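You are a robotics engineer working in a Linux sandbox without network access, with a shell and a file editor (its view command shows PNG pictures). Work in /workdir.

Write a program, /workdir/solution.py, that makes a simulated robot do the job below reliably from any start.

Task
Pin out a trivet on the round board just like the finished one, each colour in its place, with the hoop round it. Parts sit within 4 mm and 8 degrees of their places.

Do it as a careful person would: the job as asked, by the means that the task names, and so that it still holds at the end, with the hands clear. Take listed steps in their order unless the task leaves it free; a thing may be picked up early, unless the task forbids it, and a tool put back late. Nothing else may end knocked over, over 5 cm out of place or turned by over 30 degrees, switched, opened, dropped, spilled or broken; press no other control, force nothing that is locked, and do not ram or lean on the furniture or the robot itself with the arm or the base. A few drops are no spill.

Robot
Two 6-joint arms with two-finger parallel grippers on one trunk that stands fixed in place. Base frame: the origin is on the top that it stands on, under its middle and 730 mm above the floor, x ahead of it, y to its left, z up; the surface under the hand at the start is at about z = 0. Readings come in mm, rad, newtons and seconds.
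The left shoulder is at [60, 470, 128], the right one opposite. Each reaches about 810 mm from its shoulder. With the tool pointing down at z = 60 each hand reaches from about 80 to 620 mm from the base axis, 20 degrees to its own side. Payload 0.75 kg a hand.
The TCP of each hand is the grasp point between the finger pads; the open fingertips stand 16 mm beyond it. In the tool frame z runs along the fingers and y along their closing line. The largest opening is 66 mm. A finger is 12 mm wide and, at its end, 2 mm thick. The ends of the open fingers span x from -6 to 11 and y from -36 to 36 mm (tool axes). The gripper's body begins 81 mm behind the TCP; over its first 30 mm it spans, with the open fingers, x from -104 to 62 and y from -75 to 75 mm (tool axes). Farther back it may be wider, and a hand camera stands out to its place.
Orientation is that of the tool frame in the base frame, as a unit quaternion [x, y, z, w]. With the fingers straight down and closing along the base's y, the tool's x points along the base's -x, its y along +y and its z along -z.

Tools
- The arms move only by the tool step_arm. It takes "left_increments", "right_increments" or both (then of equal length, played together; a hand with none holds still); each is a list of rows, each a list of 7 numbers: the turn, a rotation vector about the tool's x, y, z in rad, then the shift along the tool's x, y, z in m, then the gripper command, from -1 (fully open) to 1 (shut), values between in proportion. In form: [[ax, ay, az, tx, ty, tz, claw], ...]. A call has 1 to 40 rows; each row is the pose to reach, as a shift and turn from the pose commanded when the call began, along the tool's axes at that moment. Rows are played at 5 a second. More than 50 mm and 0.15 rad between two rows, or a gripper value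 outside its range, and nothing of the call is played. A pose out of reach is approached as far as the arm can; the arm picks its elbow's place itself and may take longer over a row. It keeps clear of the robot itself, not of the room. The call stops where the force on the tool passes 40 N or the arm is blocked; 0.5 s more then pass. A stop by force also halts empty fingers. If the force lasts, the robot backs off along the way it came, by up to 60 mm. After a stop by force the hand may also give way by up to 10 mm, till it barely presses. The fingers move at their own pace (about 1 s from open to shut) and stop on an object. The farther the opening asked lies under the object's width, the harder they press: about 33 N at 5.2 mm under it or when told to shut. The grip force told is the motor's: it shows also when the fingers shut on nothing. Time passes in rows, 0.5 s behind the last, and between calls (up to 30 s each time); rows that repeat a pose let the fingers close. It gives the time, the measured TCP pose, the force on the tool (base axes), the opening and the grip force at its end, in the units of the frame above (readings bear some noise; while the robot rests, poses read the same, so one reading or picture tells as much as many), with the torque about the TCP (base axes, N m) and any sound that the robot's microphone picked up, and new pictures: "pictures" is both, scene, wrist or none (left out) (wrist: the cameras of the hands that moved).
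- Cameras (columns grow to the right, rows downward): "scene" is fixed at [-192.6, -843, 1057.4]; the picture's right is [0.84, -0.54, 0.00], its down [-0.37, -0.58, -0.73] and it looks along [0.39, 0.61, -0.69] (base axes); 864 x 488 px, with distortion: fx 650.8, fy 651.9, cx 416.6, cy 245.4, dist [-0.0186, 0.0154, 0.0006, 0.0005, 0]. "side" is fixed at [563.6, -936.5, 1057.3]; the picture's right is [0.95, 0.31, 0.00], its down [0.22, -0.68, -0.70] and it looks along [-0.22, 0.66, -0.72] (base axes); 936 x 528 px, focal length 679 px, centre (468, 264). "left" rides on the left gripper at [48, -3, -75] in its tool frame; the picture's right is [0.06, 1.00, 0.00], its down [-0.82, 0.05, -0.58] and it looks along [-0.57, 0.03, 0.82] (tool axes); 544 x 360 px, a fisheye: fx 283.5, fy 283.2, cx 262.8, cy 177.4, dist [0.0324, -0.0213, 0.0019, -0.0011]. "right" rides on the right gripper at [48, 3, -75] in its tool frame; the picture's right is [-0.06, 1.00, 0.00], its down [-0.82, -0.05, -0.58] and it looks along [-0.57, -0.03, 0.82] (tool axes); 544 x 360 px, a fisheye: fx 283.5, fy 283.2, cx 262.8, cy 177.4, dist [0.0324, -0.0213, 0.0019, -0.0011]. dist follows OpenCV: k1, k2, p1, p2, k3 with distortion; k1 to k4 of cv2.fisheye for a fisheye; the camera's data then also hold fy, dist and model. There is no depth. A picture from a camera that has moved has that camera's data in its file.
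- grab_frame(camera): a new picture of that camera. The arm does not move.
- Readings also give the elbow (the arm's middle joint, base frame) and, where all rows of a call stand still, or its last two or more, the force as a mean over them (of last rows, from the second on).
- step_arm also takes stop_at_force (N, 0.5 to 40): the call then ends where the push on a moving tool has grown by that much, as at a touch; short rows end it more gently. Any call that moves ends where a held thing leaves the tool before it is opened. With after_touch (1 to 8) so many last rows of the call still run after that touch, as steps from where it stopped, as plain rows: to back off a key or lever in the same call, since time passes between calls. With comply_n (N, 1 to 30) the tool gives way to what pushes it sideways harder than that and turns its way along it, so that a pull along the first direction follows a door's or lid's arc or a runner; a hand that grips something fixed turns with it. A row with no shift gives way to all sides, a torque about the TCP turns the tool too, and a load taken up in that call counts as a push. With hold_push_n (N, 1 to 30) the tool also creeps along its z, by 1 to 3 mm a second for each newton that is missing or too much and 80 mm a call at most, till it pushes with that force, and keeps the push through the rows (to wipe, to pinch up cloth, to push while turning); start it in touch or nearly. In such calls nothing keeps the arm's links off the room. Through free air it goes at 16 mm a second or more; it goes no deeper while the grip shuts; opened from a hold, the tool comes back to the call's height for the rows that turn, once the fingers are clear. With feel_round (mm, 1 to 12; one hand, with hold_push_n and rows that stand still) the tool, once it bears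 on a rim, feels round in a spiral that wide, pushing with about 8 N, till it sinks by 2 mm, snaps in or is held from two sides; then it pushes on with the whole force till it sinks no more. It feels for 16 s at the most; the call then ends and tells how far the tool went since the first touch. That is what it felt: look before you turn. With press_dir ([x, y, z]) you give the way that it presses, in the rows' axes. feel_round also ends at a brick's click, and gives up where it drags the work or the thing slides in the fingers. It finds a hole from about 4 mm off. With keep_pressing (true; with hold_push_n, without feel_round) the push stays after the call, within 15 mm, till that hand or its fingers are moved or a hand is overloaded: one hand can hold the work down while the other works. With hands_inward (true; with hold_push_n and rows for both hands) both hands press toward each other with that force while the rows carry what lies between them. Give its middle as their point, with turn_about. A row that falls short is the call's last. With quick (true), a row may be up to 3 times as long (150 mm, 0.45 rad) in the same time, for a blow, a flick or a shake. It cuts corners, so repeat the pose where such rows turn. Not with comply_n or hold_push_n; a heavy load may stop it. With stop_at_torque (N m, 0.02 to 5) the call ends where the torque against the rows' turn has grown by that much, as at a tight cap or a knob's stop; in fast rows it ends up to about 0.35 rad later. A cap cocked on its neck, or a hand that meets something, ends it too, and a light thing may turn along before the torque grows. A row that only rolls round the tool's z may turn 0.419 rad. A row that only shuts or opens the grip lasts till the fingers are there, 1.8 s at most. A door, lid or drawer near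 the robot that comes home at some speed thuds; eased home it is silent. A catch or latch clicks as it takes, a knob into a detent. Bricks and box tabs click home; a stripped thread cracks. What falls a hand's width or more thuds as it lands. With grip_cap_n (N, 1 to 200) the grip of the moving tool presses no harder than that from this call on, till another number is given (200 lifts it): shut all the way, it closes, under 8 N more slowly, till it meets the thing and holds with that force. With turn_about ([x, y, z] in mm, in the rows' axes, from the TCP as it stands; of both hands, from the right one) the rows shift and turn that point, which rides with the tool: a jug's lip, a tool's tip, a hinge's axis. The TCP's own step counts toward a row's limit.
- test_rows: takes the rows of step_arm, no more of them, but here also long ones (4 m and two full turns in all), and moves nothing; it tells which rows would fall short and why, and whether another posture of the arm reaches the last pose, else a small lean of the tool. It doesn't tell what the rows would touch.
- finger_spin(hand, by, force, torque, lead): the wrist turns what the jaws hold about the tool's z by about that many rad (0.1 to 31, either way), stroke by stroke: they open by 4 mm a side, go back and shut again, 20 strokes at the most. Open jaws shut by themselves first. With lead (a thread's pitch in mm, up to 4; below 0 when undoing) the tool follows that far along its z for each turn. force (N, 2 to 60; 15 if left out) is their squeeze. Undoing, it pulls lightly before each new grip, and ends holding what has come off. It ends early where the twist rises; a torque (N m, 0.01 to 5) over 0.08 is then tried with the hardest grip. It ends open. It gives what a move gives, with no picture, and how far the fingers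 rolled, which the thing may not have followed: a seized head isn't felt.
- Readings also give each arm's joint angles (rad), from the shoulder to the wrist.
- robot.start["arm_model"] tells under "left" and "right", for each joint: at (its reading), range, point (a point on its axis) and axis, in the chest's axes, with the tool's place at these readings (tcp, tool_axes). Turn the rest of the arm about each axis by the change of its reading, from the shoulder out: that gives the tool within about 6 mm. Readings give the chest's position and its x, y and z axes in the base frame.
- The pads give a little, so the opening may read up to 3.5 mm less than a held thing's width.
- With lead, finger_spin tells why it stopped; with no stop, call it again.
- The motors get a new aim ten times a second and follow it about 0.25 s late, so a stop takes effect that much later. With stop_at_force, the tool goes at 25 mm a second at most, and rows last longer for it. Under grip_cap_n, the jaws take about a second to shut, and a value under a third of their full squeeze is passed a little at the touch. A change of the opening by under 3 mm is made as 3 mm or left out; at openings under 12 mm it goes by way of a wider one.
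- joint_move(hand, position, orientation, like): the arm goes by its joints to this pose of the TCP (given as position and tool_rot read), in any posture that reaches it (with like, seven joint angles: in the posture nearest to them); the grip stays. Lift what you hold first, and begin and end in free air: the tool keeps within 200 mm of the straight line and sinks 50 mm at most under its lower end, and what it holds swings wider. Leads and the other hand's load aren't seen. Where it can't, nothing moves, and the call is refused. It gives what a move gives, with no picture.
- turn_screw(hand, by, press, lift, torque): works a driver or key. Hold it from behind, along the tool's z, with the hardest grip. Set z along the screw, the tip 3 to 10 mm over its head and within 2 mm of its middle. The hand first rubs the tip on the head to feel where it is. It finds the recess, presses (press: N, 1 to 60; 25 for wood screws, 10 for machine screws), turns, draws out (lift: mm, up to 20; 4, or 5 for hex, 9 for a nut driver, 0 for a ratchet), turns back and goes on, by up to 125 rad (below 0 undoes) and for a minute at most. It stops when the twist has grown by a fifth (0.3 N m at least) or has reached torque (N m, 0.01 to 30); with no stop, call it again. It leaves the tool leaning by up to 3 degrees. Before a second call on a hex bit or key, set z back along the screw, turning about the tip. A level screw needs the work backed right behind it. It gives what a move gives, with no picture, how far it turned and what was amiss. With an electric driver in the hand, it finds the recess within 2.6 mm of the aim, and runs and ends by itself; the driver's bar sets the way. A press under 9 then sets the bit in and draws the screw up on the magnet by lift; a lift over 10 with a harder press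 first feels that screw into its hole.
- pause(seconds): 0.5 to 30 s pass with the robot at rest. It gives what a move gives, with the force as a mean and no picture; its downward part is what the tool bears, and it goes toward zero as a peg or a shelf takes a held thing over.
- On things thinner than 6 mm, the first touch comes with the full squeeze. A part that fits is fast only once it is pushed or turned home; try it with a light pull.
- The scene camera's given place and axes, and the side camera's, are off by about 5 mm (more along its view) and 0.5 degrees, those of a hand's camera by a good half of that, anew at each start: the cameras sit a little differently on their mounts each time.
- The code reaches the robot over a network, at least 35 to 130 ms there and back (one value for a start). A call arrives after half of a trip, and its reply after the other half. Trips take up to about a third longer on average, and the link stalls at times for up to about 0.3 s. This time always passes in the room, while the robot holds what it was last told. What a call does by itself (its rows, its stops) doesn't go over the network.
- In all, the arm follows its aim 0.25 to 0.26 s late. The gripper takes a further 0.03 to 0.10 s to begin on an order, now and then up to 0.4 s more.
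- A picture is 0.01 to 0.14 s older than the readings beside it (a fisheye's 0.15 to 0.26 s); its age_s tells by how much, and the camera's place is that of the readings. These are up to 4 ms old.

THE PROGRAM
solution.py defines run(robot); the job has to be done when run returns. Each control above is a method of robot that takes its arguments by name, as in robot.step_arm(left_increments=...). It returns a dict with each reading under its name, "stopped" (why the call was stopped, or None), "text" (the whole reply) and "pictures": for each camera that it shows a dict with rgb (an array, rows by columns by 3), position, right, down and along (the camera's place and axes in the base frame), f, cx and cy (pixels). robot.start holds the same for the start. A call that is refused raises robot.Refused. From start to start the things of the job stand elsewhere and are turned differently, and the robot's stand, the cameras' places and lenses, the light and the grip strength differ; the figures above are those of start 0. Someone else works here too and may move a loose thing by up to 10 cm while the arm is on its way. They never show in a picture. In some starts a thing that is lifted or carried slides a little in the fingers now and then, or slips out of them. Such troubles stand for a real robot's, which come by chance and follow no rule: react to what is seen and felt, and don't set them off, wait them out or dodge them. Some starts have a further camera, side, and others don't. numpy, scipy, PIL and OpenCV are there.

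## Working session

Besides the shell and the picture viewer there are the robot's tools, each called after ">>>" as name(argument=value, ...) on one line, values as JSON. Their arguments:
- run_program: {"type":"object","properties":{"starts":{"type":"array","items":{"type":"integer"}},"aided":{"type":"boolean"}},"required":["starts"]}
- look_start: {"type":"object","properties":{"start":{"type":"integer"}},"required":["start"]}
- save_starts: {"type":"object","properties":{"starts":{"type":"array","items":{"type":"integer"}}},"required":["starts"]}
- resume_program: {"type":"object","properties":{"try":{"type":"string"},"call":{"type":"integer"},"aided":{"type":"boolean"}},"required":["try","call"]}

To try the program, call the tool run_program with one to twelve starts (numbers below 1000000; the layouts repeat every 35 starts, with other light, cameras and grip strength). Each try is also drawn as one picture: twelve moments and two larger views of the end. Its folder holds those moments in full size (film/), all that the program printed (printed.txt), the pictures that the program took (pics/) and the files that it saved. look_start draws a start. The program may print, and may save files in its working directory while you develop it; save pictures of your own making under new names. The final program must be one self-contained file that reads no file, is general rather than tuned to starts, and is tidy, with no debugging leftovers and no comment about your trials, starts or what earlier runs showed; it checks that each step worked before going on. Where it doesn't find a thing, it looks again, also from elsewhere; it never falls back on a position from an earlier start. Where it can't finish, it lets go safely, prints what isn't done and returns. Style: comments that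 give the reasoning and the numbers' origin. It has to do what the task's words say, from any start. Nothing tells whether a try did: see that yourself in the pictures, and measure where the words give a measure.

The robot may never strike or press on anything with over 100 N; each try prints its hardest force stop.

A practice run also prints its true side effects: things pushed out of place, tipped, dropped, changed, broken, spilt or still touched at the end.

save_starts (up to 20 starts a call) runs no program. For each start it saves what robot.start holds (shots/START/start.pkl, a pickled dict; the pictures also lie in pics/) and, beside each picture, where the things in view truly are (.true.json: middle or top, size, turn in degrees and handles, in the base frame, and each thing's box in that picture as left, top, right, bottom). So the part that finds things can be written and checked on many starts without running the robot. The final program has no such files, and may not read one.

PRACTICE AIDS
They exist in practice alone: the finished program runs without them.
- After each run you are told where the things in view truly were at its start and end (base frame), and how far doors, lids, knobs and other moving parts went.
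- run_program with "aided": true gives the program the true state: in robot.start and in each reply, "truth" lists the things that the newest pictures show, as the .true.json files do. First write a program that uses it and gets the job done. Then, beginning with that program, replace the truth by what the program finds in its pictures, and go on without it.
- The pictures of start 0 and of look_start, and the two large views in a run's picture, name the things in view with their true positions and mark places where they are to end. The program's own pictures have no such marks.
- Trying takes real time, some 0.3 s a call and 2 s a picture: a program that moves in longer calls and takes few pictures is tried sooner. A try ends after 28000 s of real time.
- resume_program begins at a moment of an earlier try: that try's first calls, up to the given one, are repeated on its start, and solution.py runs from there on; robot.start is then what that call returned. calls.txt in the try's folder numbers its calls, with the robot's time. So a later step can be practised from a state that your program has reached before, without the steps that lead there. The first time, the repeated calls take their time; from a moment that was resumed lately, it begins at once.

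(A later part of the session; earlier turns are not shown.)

```bash
cd /workdir; cat src/p5_room.py src/p6_bench.py
```

```text
# ---------------------------------------------------------------- the finished trivet on its stand

# The stand's make, measured in hand camera pictures: the card's lean and the height of the trivet's middle.
CARD_LEAN, SAMPLE_HEIGHT = 57.7 * DEG, 106.0
# The stand's side view as (distance behind the trivet's middle, height); it is 240 mm wide.
STAND_SIDE, STAND_HALF_WIDTH = np.array([[-68, 0], [-68, 14], [66, 228], [88, 230], [120, 10], [120, 0]]), 121.0
KINDS = [ROSETTE] * 7 + [BEAD] * 6      # what goes on each pin


class Stand:
    """The middle of the finished trivet, the way its card leans away, and how far off that place may be."""

    def __init__(self, middle, yaw, margin):
        self.middle, self.yaw, self.margin = middle, yaw, margin
        # The card's axes answer to the board's: up the card is away from the robot, as a worker would compare them.
        self.R = rot([0, 0, yaw]) @ rot([0, -CARD_LEAN, 0])

    def outline(self):
        side = np.array([[x, 0, z] for x, z in STAND_SIDE])
        local = np.vstack([side + [0, y, 0] for y in np.linspace(-STAND_HALF_WIDTH, STAND_HALF_WIDTH, 7)])
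        return self.middle * [1, 1, 0] + local @ rot([0, 0, self.yaw]).T

    def pattern(self, view):
        """The colour on each pin, None where it does not show."""
        return [Part(kind, None, self.middle + self.R @ (pin + UP * (kind.half - HOOP.half)), self.R[:, 2]).colour_seen(view)
                for kind, pin in zip(KINDS, PINS)]


def find_stand(view, margin):
    """The stand as this view shows it; None if it does not show."""
    rgb = view.visible()
    r, g, b = np.moveaxis(np.log(rgb + 20), -1, 0)
    image = np.clip(np.dstack([stripes(view), (r - g - 0.3) / 0.2, (g - np.maximum(r, b) - 0.05) / 0.15,
                               (warmth(rgb) - 0.05) / 0.1]), 0, 1)
    along = np.linspace(-1, 1, 12)[:, None] * [0, 112, 0]

    def shown(poses, local, channel):
        """The channel's mean over the last axis of points given in the card's axes, for poses (x, y, z, yaw)."""
        c, s = np.cos(poses[:, 3:]), np.sin(poses[:, 3:])
        x, y, z = (local.reshape(-1, 3) @ rot([0, -CARD_LEAN, 0]).T).T
        P = poses[:, None, :3] + np.stack([c * x - s * y, s * x + c * y, 0 * c + z], -1)
        values = np.nan_to_num(sample(image[..., channel], view.project(P)), nan=0.2)
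        return values.reshape(-1, *local.shape[:-1]).mean(-1)

    def score(poses):
        """A ring of stripes on a plain card, red rosettes and green beads inside it, and a wooden lip below."""
        hoop = shown(poses, ring(89.5, 3, 24), 0) - shown(poses, ring(105, -7.5, 24), 0)
        red = np.sort(shown(poses, PINS[1:7, None] + ring(22, -2, 8), 1), 1)[:, -2:].mean(1)
        green = np.sort(shown(poses, PINS[7:, None] + ring(5, 3, 4), 2), 1)[:, -3:].mean(1)
        lip = shown(poses, along + [-115, 0, -1], 3) - shown(poses, along + [-104, 0, -7.5], 3)
        return hoop + 0.5 * (red + green + lip) - 0.1 * ((poses[:, 2] - SAMPLE_HEIGHT) / margin * 2) ** 2

    grid = block((150, -500, -48), (740, 500, 48), 8)
    poses = np.column_stack([grid[:, :2], np.full(len(grid), SAMPLE_HEIGHT), grid[:, 2] * DEG])
    poses = np.vstack([some[shown(some, PINS[1:7], 1) > 0.25] for some in np.array_split(poses, 8)])[:30000]
    if len(poses) == 0:
        return None
    best = poses[score(poses).argmax()]
    for step in (4, 4, 3, 2, 2, 1, 1):
        poses = best + step * np.array(list(itertools.product((-1, 0, 1), repeat=4))) * [1, 1, 1, DEG]
        best = poses[score(poses).argmax()]
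    return Stand(best[:3], best[3], margin) if score(best[None])[0] > 1.3 else None


# ---------------------------------------------------------------- keeping clear

def block(low, high, step):
    axes = [np.linspace(a, b, int(np.ceil((b - a) / step)) + 1) for a, b in zip(low, high)]
    return np.stack(np.meshgrid(*axes), -1).reshape(-1, 3)


# The open hand in tool axes, within the stated bounds and as the fixed cameras show it: rail, bracket, camera,
# wrist, knuckles and fingertips.
HAND = np.vstack([block((-24, -76, -111), (24, 76, -78), 16), block((-106, -26, -140), (-24, 26, -81), 16),
                  block((24, -16, -111), (64, 16, -68), 16), block((-35, -35, -235), (35, 35, -111), 24),
                  block((-22, -69, -78), (22, 69, -34), 20)])
TIPS = block((-2, -35, TIP), (8, 35, TIP), 12)


def finger_points(shut, opening):
    """All that the two fingers fill between these two openings, in tool axes; they are wedges."""
    up, x, y = block((0, 0, 0), (1, 1, 1), 0.125).T
    up = up ** 1.5
    finger = np.column_stack([-1.6 - 18 * up + x * (9.8 + 28 * up),
                              shut / 2 + y * ((opening - shut) / 2 + 2.2 + 22 * up), TIP - 50 * up])
    return np.vstack([finger, finger * [1, -1, 1]])


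class Heights:
    """How high things reach over each spot of the table."""
    CELL, CORNER, SHAPE = 2.0, np.array([-260.0, -720.0]), (540, 720)

    def __init__(self, top=None):
        # The table counts as 1 mm lower than it is: the soft arm may brush it with its fingertips.
        self.top = np.full(self.SHAPE, -1, np.float32) if top is None else top.copy()
        self.widened = {}

    @classmethod
    def places(cls):
        return np.moveaxis(np.indices(cls.SHAPE), 0, -1) * cls.CELL + cls.CORNER

    def cells(self, P):
        index = np.clip(((P[..., :2] - self.CORNER) / self.CELL).round().astype(int), 0, np.array(self.SHAPE) - 1)
        return index[..., 0], index[..., 1]

    def post(self, centre, radius, top):
        near = block(centre * [1, 1, 0] - [radius, radius, 0], centre * [1, 1, 0] + [radius, radius, 0], self.CELL / 2)
        cells = self.cells(near[norm((near - centre)[:, :2]) <= radius])
        self.top[cells] = np.maximum(self.top[cells], top)

    def add_part(self, part):
        shares = [1] if part.kind is HOOP else np.linspace(0, 1, int(part.kind.radius))
        P = part.points(np.vstack([ring(r * share, z, int(4 * r)) for r, z in part.kind.section for share in shares]))
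        np.maximum.at(self.top, self.cells(P), P[:, 2] + 0.5)

    def add_stand(self, stand):
        x, y = np.moveaxis((self.places() - stand.middle[:2]) @ rot([0, 0, stand.yaw])[:2, :2], -1, 0)
        x = x - np.clip(x - STAND_SIDE[2, 0], -stand.margin, stand.margin)
        top = np.interp(x, *STAND_SIDE[1:-1].T, left=-1, right=-1)
        self.top = np.maximum(self.top, np.where(np.abs(y) < STAND_HALF_WIDTH + stand.margin, top, -1).astype(np.float32))

    def gap(self, P, margin):
        """The least height of these points above anything that comes within margin of them sideways."""
        if margin not in self.widened:
            size = 2 * int(round(margin / self.CELL)) + 1
            self.widened[margin] = cv2.dilate(self.top, cv2.getStructuringElement(cv2.MORPH_ELLIPSE, (size, size)))
        return (P[..., 2] - self.widened[margin][self.cells(P)]).min()


def forearm_points(arm, q):
    """The underside of the forearm, which is about 70 mm thick."""
    elbow, _, wrist = arm.frames(q)[2][2:5]
    across = unit(np.cross(wrist - elbow, UP))
    return np.vstack([np.linspace(elbow, wrist, 14) + across * y - 35 * UP for y in (-35, 0, 35)])


# ---------------------------------------------------------------- getting about and looking

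# (radius, top) of the robot's mast and of an arm's foot as the fixed cameras show them, with 10 mm to spare.
MAST, FOOT = [(60, 60), (50, 125), (35, 600)], [(113, 25), (75, 200)]
CRUISE = 58.0       # fingertips and load travel this high: 20 mm over the pins, and what slips out falls little
MARGINS = [-6, 0, 4, 8, 16, 28]     # grades of clearance; the first stands for none
SIGHT = unit([-0.36, 0, 0.93])      # from the hand camera past the fingertips, in tool axes
LOW_WOOD = 11.0                     # the height of the boards that the parts come on
# Views of the board that tell the joints' errors apart, the farthest first: yaw, tilt, roll (degrees), distance.
CALIBRATION_VIEWS = [(0, 0, 0, 210), (0, 30, -10, 170), (50, 10, 0, 140), (50, 30, 10, 110),
                     (15, -10, 0, 110), (0, 10, -10, 85), (-30, 25, 0, 100), (-30, -5, 10, 150)]


def level(v):
    return v * np.array([1.0, 1.0, 0.0])


class Bench:
    """The arms and all that they have seen of the table."""

    def __init__(self, robot):
        self.robot = robot
        self.arms = [Arm(robot, side) for side in ("left", "right")]
        self.posts = [(np.zeros(3), *post) for post in MAST] + [(level(arm.shoulder), *post) for arm in self.arms for post in FOOT]
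        self.board = None
        self.loose, self.seated, self.ruled_out = [], [], []
        self.wood = np.full(Heights.SHAPE, np.nan)      # 1 where wood showed last, 0 where the table did
        self.map_room(None)

    def map_room(self, stand):
        self.stand, self.tall = stand, Heights()
        x, y = np.moveaxis(Heights.places(), -1, 0)
        self.tall.top[(x > 740) | (np.abs(y) > 590)] = 600      # the walls and the next table's things
        for post in self.posts:
            self.tall.post(*post)
        if stand:
            self.tall.add_stand(stand)

    def obstacles(self, target=None):
        """The heights of everything known but the target."""
        heights = Heights(np.maximum(self.tall.top, np.where(self.wood > 0, LOW_WOOD, -1).astype(np.float32)))
        others = self.seated + self.loose
        if target:
            others = [part for part in others if part.kind is not target.kind or norm(part.centre - target.centre) > 9]
            if target.kind is BEAD:     # a cream bead may itself have passed for wood
                heights.top[norm(Heights.places() - target.centre[:2]) < BEAD.radius + 4] = -1
        heights.post(self.board.centre, BOARD_RADIUS, BOARD_HEIGHT)
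        for pin in self.board.world(PINS):
            heights.post(pin, PIN_RADIUS + 0.5, BOARD_HEIGHT + PIN_HEIGHT)
        for part in others:
            heights.add_part(part)
        return heights

    # Getting about.

    @staticmethod
    def shape(load):
        return np.vstack([HAND, TIPS] + ([load.bulk()] if load else []))

    def room(self, arm, q):
        """The grade of clearance between the tall things and the forearm, hand and load in this posture."""
        p, R = arm.forward(q)
        P = np.vstack([p + self.shape(arm.load) @ R.T, forearm_points(arm, q)])
        P[:, 2] = np.maximum(P[:, 2], 5)
        return next((margin for margin in MARGINS[:0:-1] if self.tall.gap(P, margin) > 3), MARGINS[0])

    def rise(self, p, R, load):
        return CRUISE - p[2] - (self.shape(load) @ R[2]).min()

    def climb(self, arm, q):
        """The way up from this posture to cruising height; at full stretch it leans toward the shoulder."""
        p, R = arm.forward(q)
        rise = self.rise(p, R, arm.load)
        if rise < 2:
            return [q]
        for lean in (0, 0.5):
            path = arm.line(q, p + rise * (UP + lean * unit(level(arm.shoulder - p))), R)
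            if path:
                return [q] + path
        raise Trouble(f"the {arm.side} arm cannot rise from there")

    @staticmethod
    def home(arm):
        """Beside the work, where the arm hides nothing from the fixed cameras and is out of the other's way."""
        return arm.posture(level(arm.shoulder) + [200, 0, 220], pointing(0))

    def detours(self, arm, start, end):
        """Lists of postures to pass through: none at first, then ever higher and nearer to the shoulder."""
        def aside(q, back, rise):
            p, R = arm.forward(q)
            return arm.posture(p + back * unit(level(arm.shoulder - p)) + rise * UP, R)

        yield []
        for back, rise in ((0, 25), (50, 30), (110, 30), (50, 110), (110, 110), (110, 230)):
            a, middle, b = (aside(q, back, rise) for q in (start, (start + end) / 2, end))
            yield from ([middle], [a], [b], [a, b], [a, middle, b])
        for back, rise in ((60, 40), (120, 120)):
            yield [aside(start, back, rise), self.home(arm), aside(end, back, rise)]

    def passable(self, arm, path):
        """Whether a path stays high and keeps the best clearance; toward its ends it need be no better than they."""
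        ends = [(arm.forward(q)[0], self.room(arm, q)) for q in (path[0], path[-1])]
        for q in path:
            p, R = arm.forward(q)
            wanted = min(room + 0.12 * norm(p - at) for at, room in ends)
            if self.rise(p, R, arm.load) > 9 or self.room(arm, q) < max(m for m in MARGINS[:-1] if m <= wanted):
                return False
        return True

    def route(self, arm, goal):
        """Up, across and down to the posture goal; None if there is no clear way."""
        up, down = self.climb(arm, arm.joints()), self.climb(arm, goal)[::-1]
        for vias in self.detours(arm, up[-1], down[0]):
            if all(via is not None for via in vias):
                stops = [up[-1], *vias, down[0]]
                across = [q for a, b in zip(stops, stops[1:]) for q in arm.swing(a, b)]
                if self.passable(arm, up[-1:] + across):
                    return up[1:] + across + down[1:]
        return None

    def park(self, arm):
        if not arm.parked:
            arm.follow(self.route(arm, self.home(arm)))
            arm.parked = True

    def travel(self, arm, goal):
        """Goes to the posture goal, with the other arm out of the way, and returns the view from there."""
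        for other in self.arms:
            if other is not arm:
                self.park(other)
        path = self.route(arm, goal)
        arm.parked = arm.parked and path is None
        return arm.follow(path, look=True)

    # Looking.

    def viewpoint(self, arm, spot, R, distance):
        """The posture that shows the spot from so far off, if it is clear and nothing tall is in the line of sight."""
        q = arm.posture(spot - R @ (SIGHT * distance + arm.mount[0]), R)
        if q is None or self.rise(*arm.forward(q), None) > 10 or self.room(arm, q) < 16:
            return None
        return q if self.tall.gap(spot - np.outer(np.arange(40, distance, 8), R @ SIGHT), 4) > 0 else None

    def views_of(self, spot, distance, turn=0.0):
        """Looks at the spot from the handiest side, then from others that differ from all before by 28 degrees."""
        def effort(option):
            arm, yaw, tilt = option
            return ((yaw - turn) / 70) ** 2 + (tilt / 22) ** 2 + 0.6 * arm.parked + ((norm(spot - arm.shoulder) - 350) / 250) ** 2

        options, sights = list(itertools.product(self.arms, range(-120, 121, 30), (-25, -10, 5, 20, 35))), []
        while options:
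            options.sort(key=effort, reverse=True)
            arm, yaw, tilt = options.pop()
            R = pointing(bearing(spot - arm.shoulder) + yaw * DEG, tilt * DEG)
            if all(sight @ R @ SIGHT < np.cos(28 * DEG) for sight in sights):
                q = self.viewpoint(arm, spot, R, distance)
                if q is not None and self.route(arm, q):
                    sights.append(R @ SIGHT)
                    arm.opening = FULL_OPENING
                    yield self.travel(arm, q)

    def by_board(self, view, parts=()):
        """The view with its camera placed by the board's rim, pins and screws, where these parts leave them open."""
        masked = view.copy()
        for part in [*self.seated, *self.loose, *parts]:
            if part.kind is not HOOP:
                masked.cover(part.bulk(), 3)
        # The calibrated arm is good to about 1 mm and 0.25 degrees here.
        placed = self.board.locate_camera(masked, (5, 3), (1, 0.25 * DEG))[0]
        placed.hidden = view.hidden
        return placed

    def notice(self, view):
        """Brings the loose parts and the map of wood up to date with this view, and returns the parts that it shows."""
        view = view.copy()
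        view.cover(self.stand.outline(), 5)
        for centre, radius, top in self.posts:
            for z in np.arange(0, top, 40):
                view.cover(centre + np.vstack([ring(radius - 5, z), ring(radius - 5, min(z + 40, top))]))
        # Parts lie on the table or on boards and pedestals up to 22 mm high.
        guesses = [part for score, part in spot_discs(view, BEAD, 12) if score > 0.12]
        guesses += [part for score, part in spot_discs(view, ROSETTE, 18) if score > 0.15]
        guesses += [part for score, part in spot_hoop(view, HOOP.half)]
        found = []
        for part in guesses:
            if part.colour_seen(view) and not any(part.near(other, view) for other in self.seated + self.ruled_out):
                part = part.study([view])
                part.colour = part.colour_seen(view)
                if part.colour and part.match > 0.58 and part.seen > 0.5 and not any(part.near(other, view) for other in found):
                    found.append(part)
        self.loose = [old for old in self.loose if not any(old.near(new, view) for new in found)] + found
        for part in found + self.seated:
            view.cover(part.bulk(), 4)
        view.cover(self.board.centre + np.vstack([ring(BOARD_RADIUS, z, 36) for z in (0, -BOARD_HEIGHT)]), 3)
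        cells = np.dstack([Heights.places(), np.full(Heights.SHAPE, LOW_WOOD - 2)])
        warm = warmth(sample(view.visible(), view.project(cells)))
        shown = np.isfinite(warm) & (unit(cells - view.p)[..., 2] < -0.65)
        self.wood[shown] = warm[shown] > 0.07
        return found

    def survey(self, spot, turn=0.0):
        for view in itertools.islice(self.views_of(level(spot), 330, turn), 1):
            self.notice(view)

    def inspect(self, hint):
        """The exact pose of a part that was last seen here, from two sides; None if it is not there."""
        self.loose = [part for part in self.loose if part is not hint]
        views, part = [], hint
        for view in itertools.islice(self.views_of(hint.centre, 300 if hint.kind is HOOP else 175), 3):
            if self.on_board(hint):
                view = self.by_board(view, [hint])
            same = [other for other in self.notice(view) if other.alike(hint) and norm(other.centre - hint.centre) < 45]
            if same:
                part = min(same, key=lambda other: norm(other.centre - part.centre))
                self.loose.remove(part)
            views.append(view)
            if len(views) > 1:
                best = max((part.study(pair) for pair in itertools.combinations(views, 2)), key=lambda fit: fit.match)
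                if best.match > 0.55 and hint.colour in [best.colour_seen(view) for view in views]:
                    return self.at_rest(best)
        self.ruled_out.append(part)
        return None

    def on_board(self, part):
        return norm(level(part.centre - self.board.centre)) < BOARD_RADIUS

    def at_rest(self, part):
        """A part that stands about upright at about the height of a known surface is taken to stand on it."""
        floors = [BOARD_HEIGHT, BOARD_HEIGHT + 2 * ROSETTE.half] if self.on_board(part) else [0, 10, 22]
        drop = min((floor + part.kind.half - part.centre[2] for floor in floors), key=abs)
        if abs(drop) > 3.5 or part.tilt() > {BEAD: 14, ROSETTE: 6, HOOP: 2}[part.kind] * DEG:
            return part
        upright = rotvec(turn_between(part.axis, UP * np.sign(part.axis[2])))
        return part.told([2, 3, 4], [drop, *upright[:2]], [0.4, 0.003, 0.003])

    # Taking stock.

    def overviews(self):
        """The fixed cameras' pictures, then the hand cameras' from above the stand's top."""
        for camera in ("scene", "side"):
            if camera in self.robot.start["pictures"]:
                yield View(self.robot.grab_frame(camera=camera)["pictures"][camera])
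        for tilt, arm, azimuth in itertools.product((15, 30), self.arms, (65, 40)):
            azimuth *= -np.sign(arm.shoulder[1]) * DEG
            yield self.travel(arm, arm.posture(level(arm.shoulder) + 330 * heading(azimuth) + 300 * UP, pointing(azimuth, tilt * DEG)))

    def find_board_and_stand(self):
        best = 0
        for view in self.overviews():
            if not self.stand:
                self.map_room(find_stand(view, 30))
            score, place = board_candidates(view)[0]
            if score > best:
                best, self.board = score, Board(place)
            # The whole disc scores near 1, the square stock board near 0.5.
            if self.stand and best > 0.7:
                return
        if not self.stand or best < 0.55:
            raise Trouble("the finished trivet or the round board was not found")

    def calibrate(self, arm):
        """The motors' readings are off by degrees, so the arm learns its true pose from pictures of the empty board."""
        outward = -np.sign(arm.shoulder[1])
        for yaw, tilt, roll, distance in CALIBRATION_VIEWS:
            R = pointing(bearing(self.board.centre - arm.shoulder) - outward * yaw * DEG, tilt * DEG, roll * DEG)
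            q = arm.posture(self.board.centre - R @ SIGHT * distance, R)
            # Without a first sight the hand may be some centimetres off, and stays well away.
            if q is None or self.room(arm, q) < 16 or (distance < 140 and not arm.sights) or not self.route(arm, q):
                continue
            view, board = self.travel(arm, q), Board(self.board.centre, self.board.yaw)
            if not arm.sights:
                board.centre = min((place for _, place in board_candidates(view)), key=lambda place: norm(place - board.centre))
            view, _ = board.locate_camera(view, (25, 15), (15, 3 * DEG))
            board.yaw += board.turn_seen(view)
            view, spots = board.locate_camera(view, (10, 5, 3, 3), (15, 5 * DEG))
            if spots >= 6:
                arm.sights.append(Sight(view, board))
                calibrate(self.arms, self.board)
        if len(arm.sights) < 3:
            raise Trouble(f"the {arm.side} hand's camera did not make out the board's pins")

    def read_sample(self):
        """The colour on each pin of the finished trivet, once two views from its front agree on it."""
        readings = []
        arms = sorted(self.arms, key=lambda arm: arm.parked)
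        for distance, arm, (yaw, tilt) in itertools.product((300, 360), arms, ((0, 30), (20, 25), (-20, 25), (0, 15))):
            R = pointing(self.stand.yaw + yaw * DEG, tilt * DEG)
            q = self.viewpoint(arm, self.stand.middle + 40 * self.stand.R[:, 2], R, distance - 40)
            if q is None or not self.route(arm, q):
                continue
            view = self.travel(arm, q)
            stand = find_stand(view, 8)
            if stand:
                self.map_room(stand)
                reading = stand.pattern(view)
                if None not in reading and reading in readings:
                    return reading
                readings.append(reading)
        raise Trouble("the finished trivet's colours could not be read")
```

```bash
cd /workdir; cat src/p7_job.py
```

```text
# ---------------------------------------------------------------- the job

class Grip:
    """How a kind of part is held.

    depths: tool z of its middle, the firmest first; the others keep the fingertips off what it lies on.
    opening: to come down round it, 5 mm or more a side. widths: what the gripper reads on it.
    tilts: least, best and greatest lean of the hand (degrees) at which the camera sees it well enough to place it.
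    release: how high over its seat it is let go, so that the fingertips stay over the rosettes.
    """

    def __init__(self, depths, opening, widths, tilts, release):
        self.depths, self.opening, self.widths, self.tilts, self.release = depths, opening, widths, tilts, release


GRIPS = {ROSETTE: Grip((11.5, 13, 14.3), 66, (51, 58), (-6, 8, 31), 10.5),
         BEAD: Grip((11, 13, 14.5), 30, (12, 22), (-26, -3, 26), 8),
         HOOP: Grip((14, 16, 18), 22, (1, 9), (-16, 0, 26), 3)}
PAD = 3.0           # tool x of the middle of the fingertips
HOOP_WALL = 89.5    # the radius of the middle of the hoop's wall
HOVER = 22.0        # the last look at a part is taken from this far over it
MAX_LEAN = 46 * DEG
# A part finds its pin from 2 mm off; after a miss it is tried that much ahead, behind and to the sides.
RETRIES = [(0, 0), (0, 0), (1.8, 0), (-1.8, 0), (0, 1.8), (0, -1.8)]


def lean_for(load):
    """The hand's tilt and roll at which its load stands upright."""
    x, y, z = load.axis * np.sign(load.axis[2] + 1e-9)
    return np.arctan2(x, z), np.clip(-np.arctan2(y, z), -0.15, 0.15)


def cheapest(options, extra):
    """Of options (cost, ...), the one for which cost + extra(...)[0] is least: (that sum, the rest of what extra gave)."""
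    best = None
    for cost, *option in sorted(options, key=lambda option: option[0]):
        if best and cost >= best[0]:
            break
        more = extra(*option)
        if more and (not best or cost + more[0] < best[0]):
            best = (cost + more[0], *more[1:])
    return best


class Job(Bench):
    def __init__(self, robot):
        super().__init__(robot)
        self.seats, self.failed_grasps = [], []

    # Planning.

    def work_posture(self, arm, p, R, load, fingers, heights):
        """(cost, posture) for gripping or letting go in this pose; None if it is out of reach or in the way of things."""
        turn = wrap(bearing(np.cross(R[:, 1], UP)) - bearing(p - arm.shoulder))
        P = p + fingers @ R.T
        cost = next((cost for margin, cost in ((6, 0), (4, 1), (2, 4)) if heights.gap(P, margin) > 1), None)
        q = None if cost is None else arm.posture(p, R)
        if q is None or arm.posture(p + max(self.rise(p, R, load), HOVER) * UP, R) is None:
            return None
        tight = {28: 0, 16: 0.2, 8: 1, 4: 4}.get(self.room(arm, q))
        return None if tight is None else (cost + tight + (turn / (110 * DEG)) ** 2, q)

    def plan_release(self, arm, load, centre, heights, tilts):
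        """(cost, posture) that holds the load with its middle at centre, as upright as these tilts (degrees) allow."""
        tilt, roll = lean_for(load)
        tilt = np.clip(tilt, tilts[0] * DEG, tilts[-1] * DEG)
        width = 2 * load.kind.radius if load.kind is not HOOP else 5
        fingers = finger_points(width, width + 10)

        def extra(yaw):
            R = pointing(bearing(centre - arm.shoulder) + yaw * DEG, tilt, roll)
            return self.work_posture(arm, centre - R @ load.centre, R, load, fingers, heights)

        return cheapest([(abs(yaw) / 1000, yaw) for yaw in range(-160, 161, 10)], extra)

    def plan_seating(self, arm, load, seat, heights):
        grip = GRIPS[seat.kind]
        if not grip.tilts[0] - 5 <= lean_for(load)[0] / DEG <= grip.tilts[2] + 5:
            return None
        return self.plan_release(arm, load, seat.centre + grip.release * UP, heights, (-90, 90))

    def plan_grasp(self, part, seat):
        """The arm, its posture and the load's pose in the hand; if it can be, so that the part can go straight to its seat."""
        grip, heights, seating = GRIPS[part.kind], self.obstacles(part), {}
        low, best, high = grip.tilts
        fingers = finger_points(2 * part.kind.radius if part.kind is not HOOP else 5, grip.opening)
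        # The fingers close across the part's axis. Failing that, a bead can be taken any way to get it into the open.
        axes = [(0, part.axis), (0, -part.axis)] + ([(8, UP)] if part.kind is BEAD and part.tilt() > 20 * DEG else [])
        options = []
        for (cost, axis), yaw, tilt in itertools.product(axes, range(0, 360, 12), range(-90, 91, 6)):
            if axis[2] < -0.7:
                continue
            R = turn_between(UP, axis) @ pointing(bearing(axis) + yaw * DEG, tilt * DEG)
            lean = np.arccos(np.clip(-R[2, 2], -1, 1))
            if abs(R[2, 1]) < 0.2 and lean < MAX_LEAN:
                cost += min(((tilt - best) / 14) ** 2, 4 + abs(tilt - best) / 20) + (lean / (35 * DEG)) ** 2
                cost += 5 * sum(norm(rotvec(R.T @ other)) < 25 * DEG for other in self.failed_grasps)
                for arm, (k, depth), side in itertools.product(self.arms, enumerate(grip.depths),
                                                               (-HOOP_WALL, HOOP_WALL) if part.kind is HOOP else (0,)):
                    options.append((cost + k + 0.2 * arm.parked, arm, R, np.array([PAD, side, depth])))

        def extra(arm, R, centre):
            load = Part(part.kind, part.colour, centre, R.T @ part.axis)
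            grasp = self.work_posture(arm, part.centre - R @ centre, R, load, fingers, heights)
            if not grasp:
                return None
            tilt = round(lean_for(load)[0] / DEG)
            key = (arm, tilt, centre[1])
            if key not in seating:
                seating[key] = low <= tilt <= high and abs(load.axis[1]) < 0.1 and self.plan_seating(arm, load, seat, heights)
            # Setting it down on the way to take it anew costs as much as a tight squeeze and a poor view together.
            return grasp[0] + (seating[key][0] if seating[key] else 9), arm, grasp[1], load, bool(seating[key])

        plan = cheapest(options, extra)
        if not plan:
            raise Trouble(f"no hand can get at the {part}")
        return plan[1:]

    # Handling.

    def pick(self, part, arm, q, load):
        grip, pad = GRIPS[part.kind], load.centre * [1, 0, 1]
        R = arm.forward(q)[1]
        self.failed_grasps.append(R)
        arm.opening = grip.opening
        view = self.travel(arm, arm.shifted(q, pad, HOVER * UP))
        # Away from the board the arm is off by a few mm, differently in each posture, but little in height.
        seen = part.fit(view, doubt([3, 3, 0.5], [0.01, 0.01, 0]), (16, 7, 3, 2))
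        if seen.match < 0.45:
            raise Trouble(f"the {part} is no longer where it was")
        goal = seen.centre + R @ (pad - load.centre)
        arm.settle(pad, goal + HOVER * UP, 1.5, 5, 2)
        arm.nudge(pad, goal + 2 * UP)
        arm.settle(pad, goal, 0.9, 0.7, 4)
        if norm(arm.place_of(pad) - goal) > 3:
            raise Trouble(f"the fingers did not get down round the {part}")
        load = seen.within(*arm.pose())
        view = arm.grip(0, look=True)
        # The closing fingers centre the part between them and set its axis across them.
        load.centre[1] = np.sign(load.centre[1]) * HOOP_WALL if part.kind is HOOP else 0
        load.axis = unit(load.axis * [1, abs(load.axis[1]) > 0.25, 1])
        load.covariance = doubt([1.5, 1, 0.9], [0.03, 0.07, 0.03])
        arm.load, load.swell = load, None
        self.check_load(arm, view, doubt([2, 0, 0] if part.kind is HOOP else 0, 0))
        arm.nudge(pad, goal + 14 * UP)
        self.failed_grasps.pop()

    def check_load(self, arm, view, slack=None):
        """Refits the load's pose in the hand; it may have slid, turned about the fingers' closing line, or gone."""
        load, widths = arm.load, GRIPS[arm.load.kind].widths
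        if not widths[0] < arm.width < widths[1]:
            raise Trouble(f"the {load} is not in the fingers")
        view = view.copy(False)
        view.p, view.R = arm.mount
        if slack is None:
            slack = doubt([4, 1, 3], [0.04, 0.08, 0.02]) if load.kind is HOOP else doubt([2.5, 0.3, 2.5], [0.01, 0.1, 0.01])
        best = None
        for turn in (0, 18, -18, 36, -36, 54, -54, 75, -75):
            start = Part(load.kind, load.colour, load.centre, rot([0, turn * DEG, 0]) @ load.axis, load.covariance)
            fit = start.fit(view, slack, (14, 6, 3, 2), load.swell)
            if best is None or fit.match > best.match + 0.03:
                best = fit
            if best.match > max(0.5, 0.8 * load.match):
                break
        if best.match < 0.35:
            raise Trouble(f"the {load} does not show in the fingers")
        # Distance is judged poorly by size: where nothing has moved across the picture, the first fit holds.
        moved = norm(np.cross(best.centre - load.centre, unit(load.centre - view.p)))
        if load.swell is None or load.kind is HOOP or moved > 0.5 or abs(best.axis @ load.axis) < np.cos(3 * DEG):
            arm.load = best

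    def board_shift(self, arm, view, point):
        """How far from its place in the model this view shows a point over the board."""
        placed = self.by_board(view, [arm.load.placed(*view.tool)])
        return view.p + view.R @ placed.R.T @ (point - placed.p) - point

    @staticmethod
    def underside(load):
        """The middle of the load's lower face, in tool axes."""
        return load.centre + load.axis * np.sign(load.axis[2]) * load.kind.half

    def lower(self, arm, goal):
        """Brings the load's underside to the goal. A nudge would tip the hand, too much so for the wide hoop."""
        point = self.underside(arm.load)
        if arm.load.kind is HOOP:
            p, R = arm.pose()
            arm.go(p + goal - arm.place_of(point), R)
        else:
            arm.nudge(point, goal)

    def insert(self, arm, seat):
        """Threads the load onto its pin, or lays it round the rest; tells whether it is there, ready to be let go."""
        grip, foot = GRIPS[seat.kind], seat.centre - seat.kind.half * UP
        tip = foot + PIN_HEIGHT * UP
        for ahead, aside in RETRIES:
            plan = self.plan_seating(arm, arm.load, seat, self.obstacles())
            if not plan:
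                return False
            p, R = arm.forward(plan[1])
            forward, way = unit(np.cross(R[:, 1], UP)), (PIN_HEIGHT + 14 - grip.release) * UP
            # A bead waits a little beyond its pin, so that the camera sees the pin itself.
            hover = (arm.posture(p + way, R) if seat.kind is HOOP else
                     arm.shifted(plan[1], self.underside(arm.load), way + 12 * forward * (seat.kind is BEAD)))
            before = lean_for(arm.load)
            view = self.travel(arm, plan[1] if hover is None else hover)
            self.check_load(arm, view)
            if norm(np.subtract(lean_for(arm.load), before)) > (2 if seat.kind is HOOP else 5) * DEG:
                continue
            shift = self.board_shift(arm, view, tip)
            offset = ahead * forward + aside * np.cross(UP, forward)
            self.lower(arm, tip + shift + offset + 5 * UP)
            arm.settle(self.underside(arm.load), tip + shift + offset + 3.5 * UP, 0.6, 1.5)
            view = arm.look()
            self.check_load(arm, view)
            shift = (shift + self.board_shift(arm, view, tip)) / 2 + offset
            arm.settle(self.underside(arm.load), tip + shift + 3 * UP, 0.6, 1.5)
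            self.lower(arm, tip + shift - 4 * UP)
            goal = foot + shift + grip.release * UP
            self.lower(arm, goal)
            arm.settle(self.underside(arm.load), goal, 2, 1.5, 2)
            self.check_load(arm, arm.look())
            # What has missed its pin holds the soft arm up, is pushed aside, or tips in the fingers.
            tipped = arm.load.placed(*arm.pose()).tilt() > (4 if seat.kind is HOOP else 13) * DEG
            if norm(arm.place_of(self.underside(arm.load)) - goal) < 4.5 and not tipped:
                return True
            self.lower(arm, tip + shift + 12 * UP)
        return False

    def set_down(self, arm, seat):
        """Lowers the load onto a bare spot of the table that both this arm and the one nearest to its seat reach well."""
        load, heights = arm.load, self.obstacles()
        bare = ((heights.top < 0) & (self.wood == 0)).astype(np.uint8)
        space = cv2.distanceTransform(bare, cv2.DIST_L2, 5) * Heights.CELL
        spots = block((20, -460, 0), (580, 460, 0), 20)
        spots = spots[space[heights.cells(spots)] > load.kind.radius + 16]
        helper = min(self.arms, key=lambda other: norm(other.shoulder - seat.centre)) if load.kind is not HOOP else arm
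        cost = sum(np.maximum(np.abs(norm(level(spots - other.shoulder)) - 380) - 110, 0) for other in (arm, helper))
        cost += 0.2 * norm(spots - seat.centre) + 2 * np.maximum(170 - norm(spots), 0) - np.minimum(space[heights.cells(spots)], 45)
        # The fingertips stay over the table, which turns a tipped part upright as it is lowered.
        height = max(load.kind.half + 1.5, TIP - load.centre[2] + 3.5)
        for spot in spots[np.argsort(cost)][:60]:
            plan = self.plan_release(arm, load, spot + height * UP, heights, (-32, 44))
            if plan:
                self.check_load(arm, self.travel(arm, arm.shifted(plan[1], load.centre, HOVER * UP)))
                arm.nudge(arm.load.centre, spot + (height + 2) * UP)
                arm.settle(arm.load.centre, spot + height * UP, 3, 1, 3)
                return
        raise Trouble(f"there is no room to set the {load} down")

    def let_go(self, arm):
        """Opens a little, rises clear, and notes where the part has to be looked for."""
        part, point = arm.load.placed(*arm.pose()), arm.load.centre * [1, 0, 1]
        part.centre[2] = max(part.centre[2] - 5, part.kind.half)
        arm.load = None
        self.loose.append(part)
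        arm.grip(max(arm.width + 9, 15))
        arm.nudge(point, arm.place_of(point) + 24 * UP)
        return part

    # Checking.

    @staticmethod
    def sits(part, seat):
        """Well within the 4 mm and 8 degrees that are asked; only a pin lets a part lie that close to its seat."""
        tilt = {BEAD: 14, ROSETTE: 5, HOOP: 2}[part.kind] * DEG     # a bead's small face shows its tilt only roughly
        return norm(part.centre - seat.centre) < 3.2 and part.tilt() < tilt

    def shows(self, view, seat):
        """Whether this view, placed by the board, shows the right part lying in the seat."""
        part = seat.fit(view, doubt([1, 1, 1.5], 0.07), (5, 3, 2))
        return part.match > 0.55 and part.seen > 0.6 and self.sits(part, seat) and part.colour_seen(view) == seat.colour

    def review(self):
        """Looks over the whole board; what no view shows in its seat is dealt with again."""
        doubtful = list(self.seated)
        for view in itertools.islice(self.views_of(self.board.centre, 250), 3):
            view = self.by_board(view)
            doubtful = [seat for seat in doubtful if not self.shows(view, seat)]
            if not doubtful:
                break
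        for seat in doubtful:
            self.seated.remove(seat)
            self.loose.append(Part(seat.kind, seat.colour, seat.centre))

    # The whole job.

    def search(self, near):
        """Spots to look at: this one, then all the table outward from it, and all that again from other sides."""
        for turn, offset in ((0, 0), (60, 60), (-60, -60)):
            self.ruled_out = []
            spots = block((20, -400, 0), (530, 380, 0), 200) + [offset, offset, 0]
            yield from ((spot, turn) for spot in [near, *sorted(spots, key=lambda spot: norm(spot - near))])

    def locate(self, seat):
        """A loose part of the kind and colour for this seat."""
        spots = None
        for _ in range(90):
            hints = [part for part in self.loose if part.alike(seat)]
            if hints:
                hint = min(hints, key=lambda part: norm(part.centre - seat.centre))
                part = self.inspect(hint)
                if part:
                    return part
                # It has rolled off or been moved, most likely not far.
                self.survey(hint.centre)
                spots = spots or self.search(hint.centre)
            else:
                spots = spots or self.search(seat.centre)
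                spot = next(spots, None)
                if spot is None:
                    break
                self.survey(*spot)
        return None

    def recover(self, seat):
        """Empties the hands: what is still held is set down, and what has gone is looked for under the hand."""
        for arm in self.arms:
            if arm.load and arm.width > GRIPS[arm.load.kind].widths[0] and self.rise(*arm.pose(), arm.load) < 20:
                try:
                    self.set_down(arm, seat)
                except Trouble as trouble:
                    print(f"While setting it down, {trouble}.")
            if arm.load:
                arm.opening = GRIPS[arm.load.kind].opening
                part = self.let_go(arm)
                part.centre[2] = min(part.centre[2], part.kind.half + (BOARD_HEIGHT + 5) * self.on_board(part))

    def fill(self, seat):
        """Finds the part for this seat and puts it there, as often as it takes."""
        self.failed_grasps = []
        for _ in range(10):
            part = None
            try:
                part = self.locate(seat)
                if part is None:
                    print(f"No {seat} was found.")
                    return
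                if self.sits(part, seat):
                    self.seated.append(seat)
                    return
                self.loose.append(part)
                arm, q, load, direct = self.plan_grasp(part, seat)
                self.pick(part, arm, q, load)
                self.loose.remove(part)
                inserted = direct and self.insert(arm, seat)
                if not inserted:
                    self.set_down(arm, seat)
                part = self.let_go(arm)
                for view in itertools.islice(self.views_of(seat.centre, 250 if seat.kind is HOOP else 175), int(inserted)):
                    if self.shows(self.by_board(view), seat):
                        self.loose.remove(part)
                        self.seated.append(seat)
                        return
            except Trouble as trouble:
                print(f"Trying again for the {seat}: {trouble}.")
                self.recover(seat)

    def work(self):
        for arm in self.arms:
            self.park(arm)
        self.find_board_and_stand()
        for arm in self.arms:
            self.calibrate(arm)
        colours = self.read_sample()
        self.seats = [Part(kind, colour, pin + kind.half * UP) for kind, colour, pin in zip(KINDS, colours, self.board.world(PINS))]
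        self.seats.append(Part(HOOP, "striped", self.board.centre + HOOP.half * UP))
        for row, y in enumerate((-400, -220, -40, 150, 340)):
            for x in (70, 270, 470)[::1 if row % 2 else -1]:
                self.survey(np.array([x, y, 0.0]))
        # The low rosettes go first and the hoop last, so that nothing stands in the fingers' way.
        for _ in range(3):
            for seat in self.seats:
                if seat not in self.seated:
                    self.fill(seat)
            self.review()
            if len(self.seated) == len(self.seats):
                break


def run(robot):
    job = Job(robot)
    try:
        job.work()
    except Trouble as trouble:
        print(f"Stopping: {trouble}.")
    for arm in job.arms:
        try:
            if arm.load:
                job.let_go(arm)
            job.park(arm)
        except Trouble as trouble:
            print(f"While clearing away, {trouble}.")
    missing = [str(seat) for seat in job.seats if seat not in job.seated]
    if not job.seats:
        print("Not done: no part has been placed.")
    else:
        print("Not done: " + ", ".join(missing) + "." if missing else "The trivet is pinned out, with the hoop round it.")
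```

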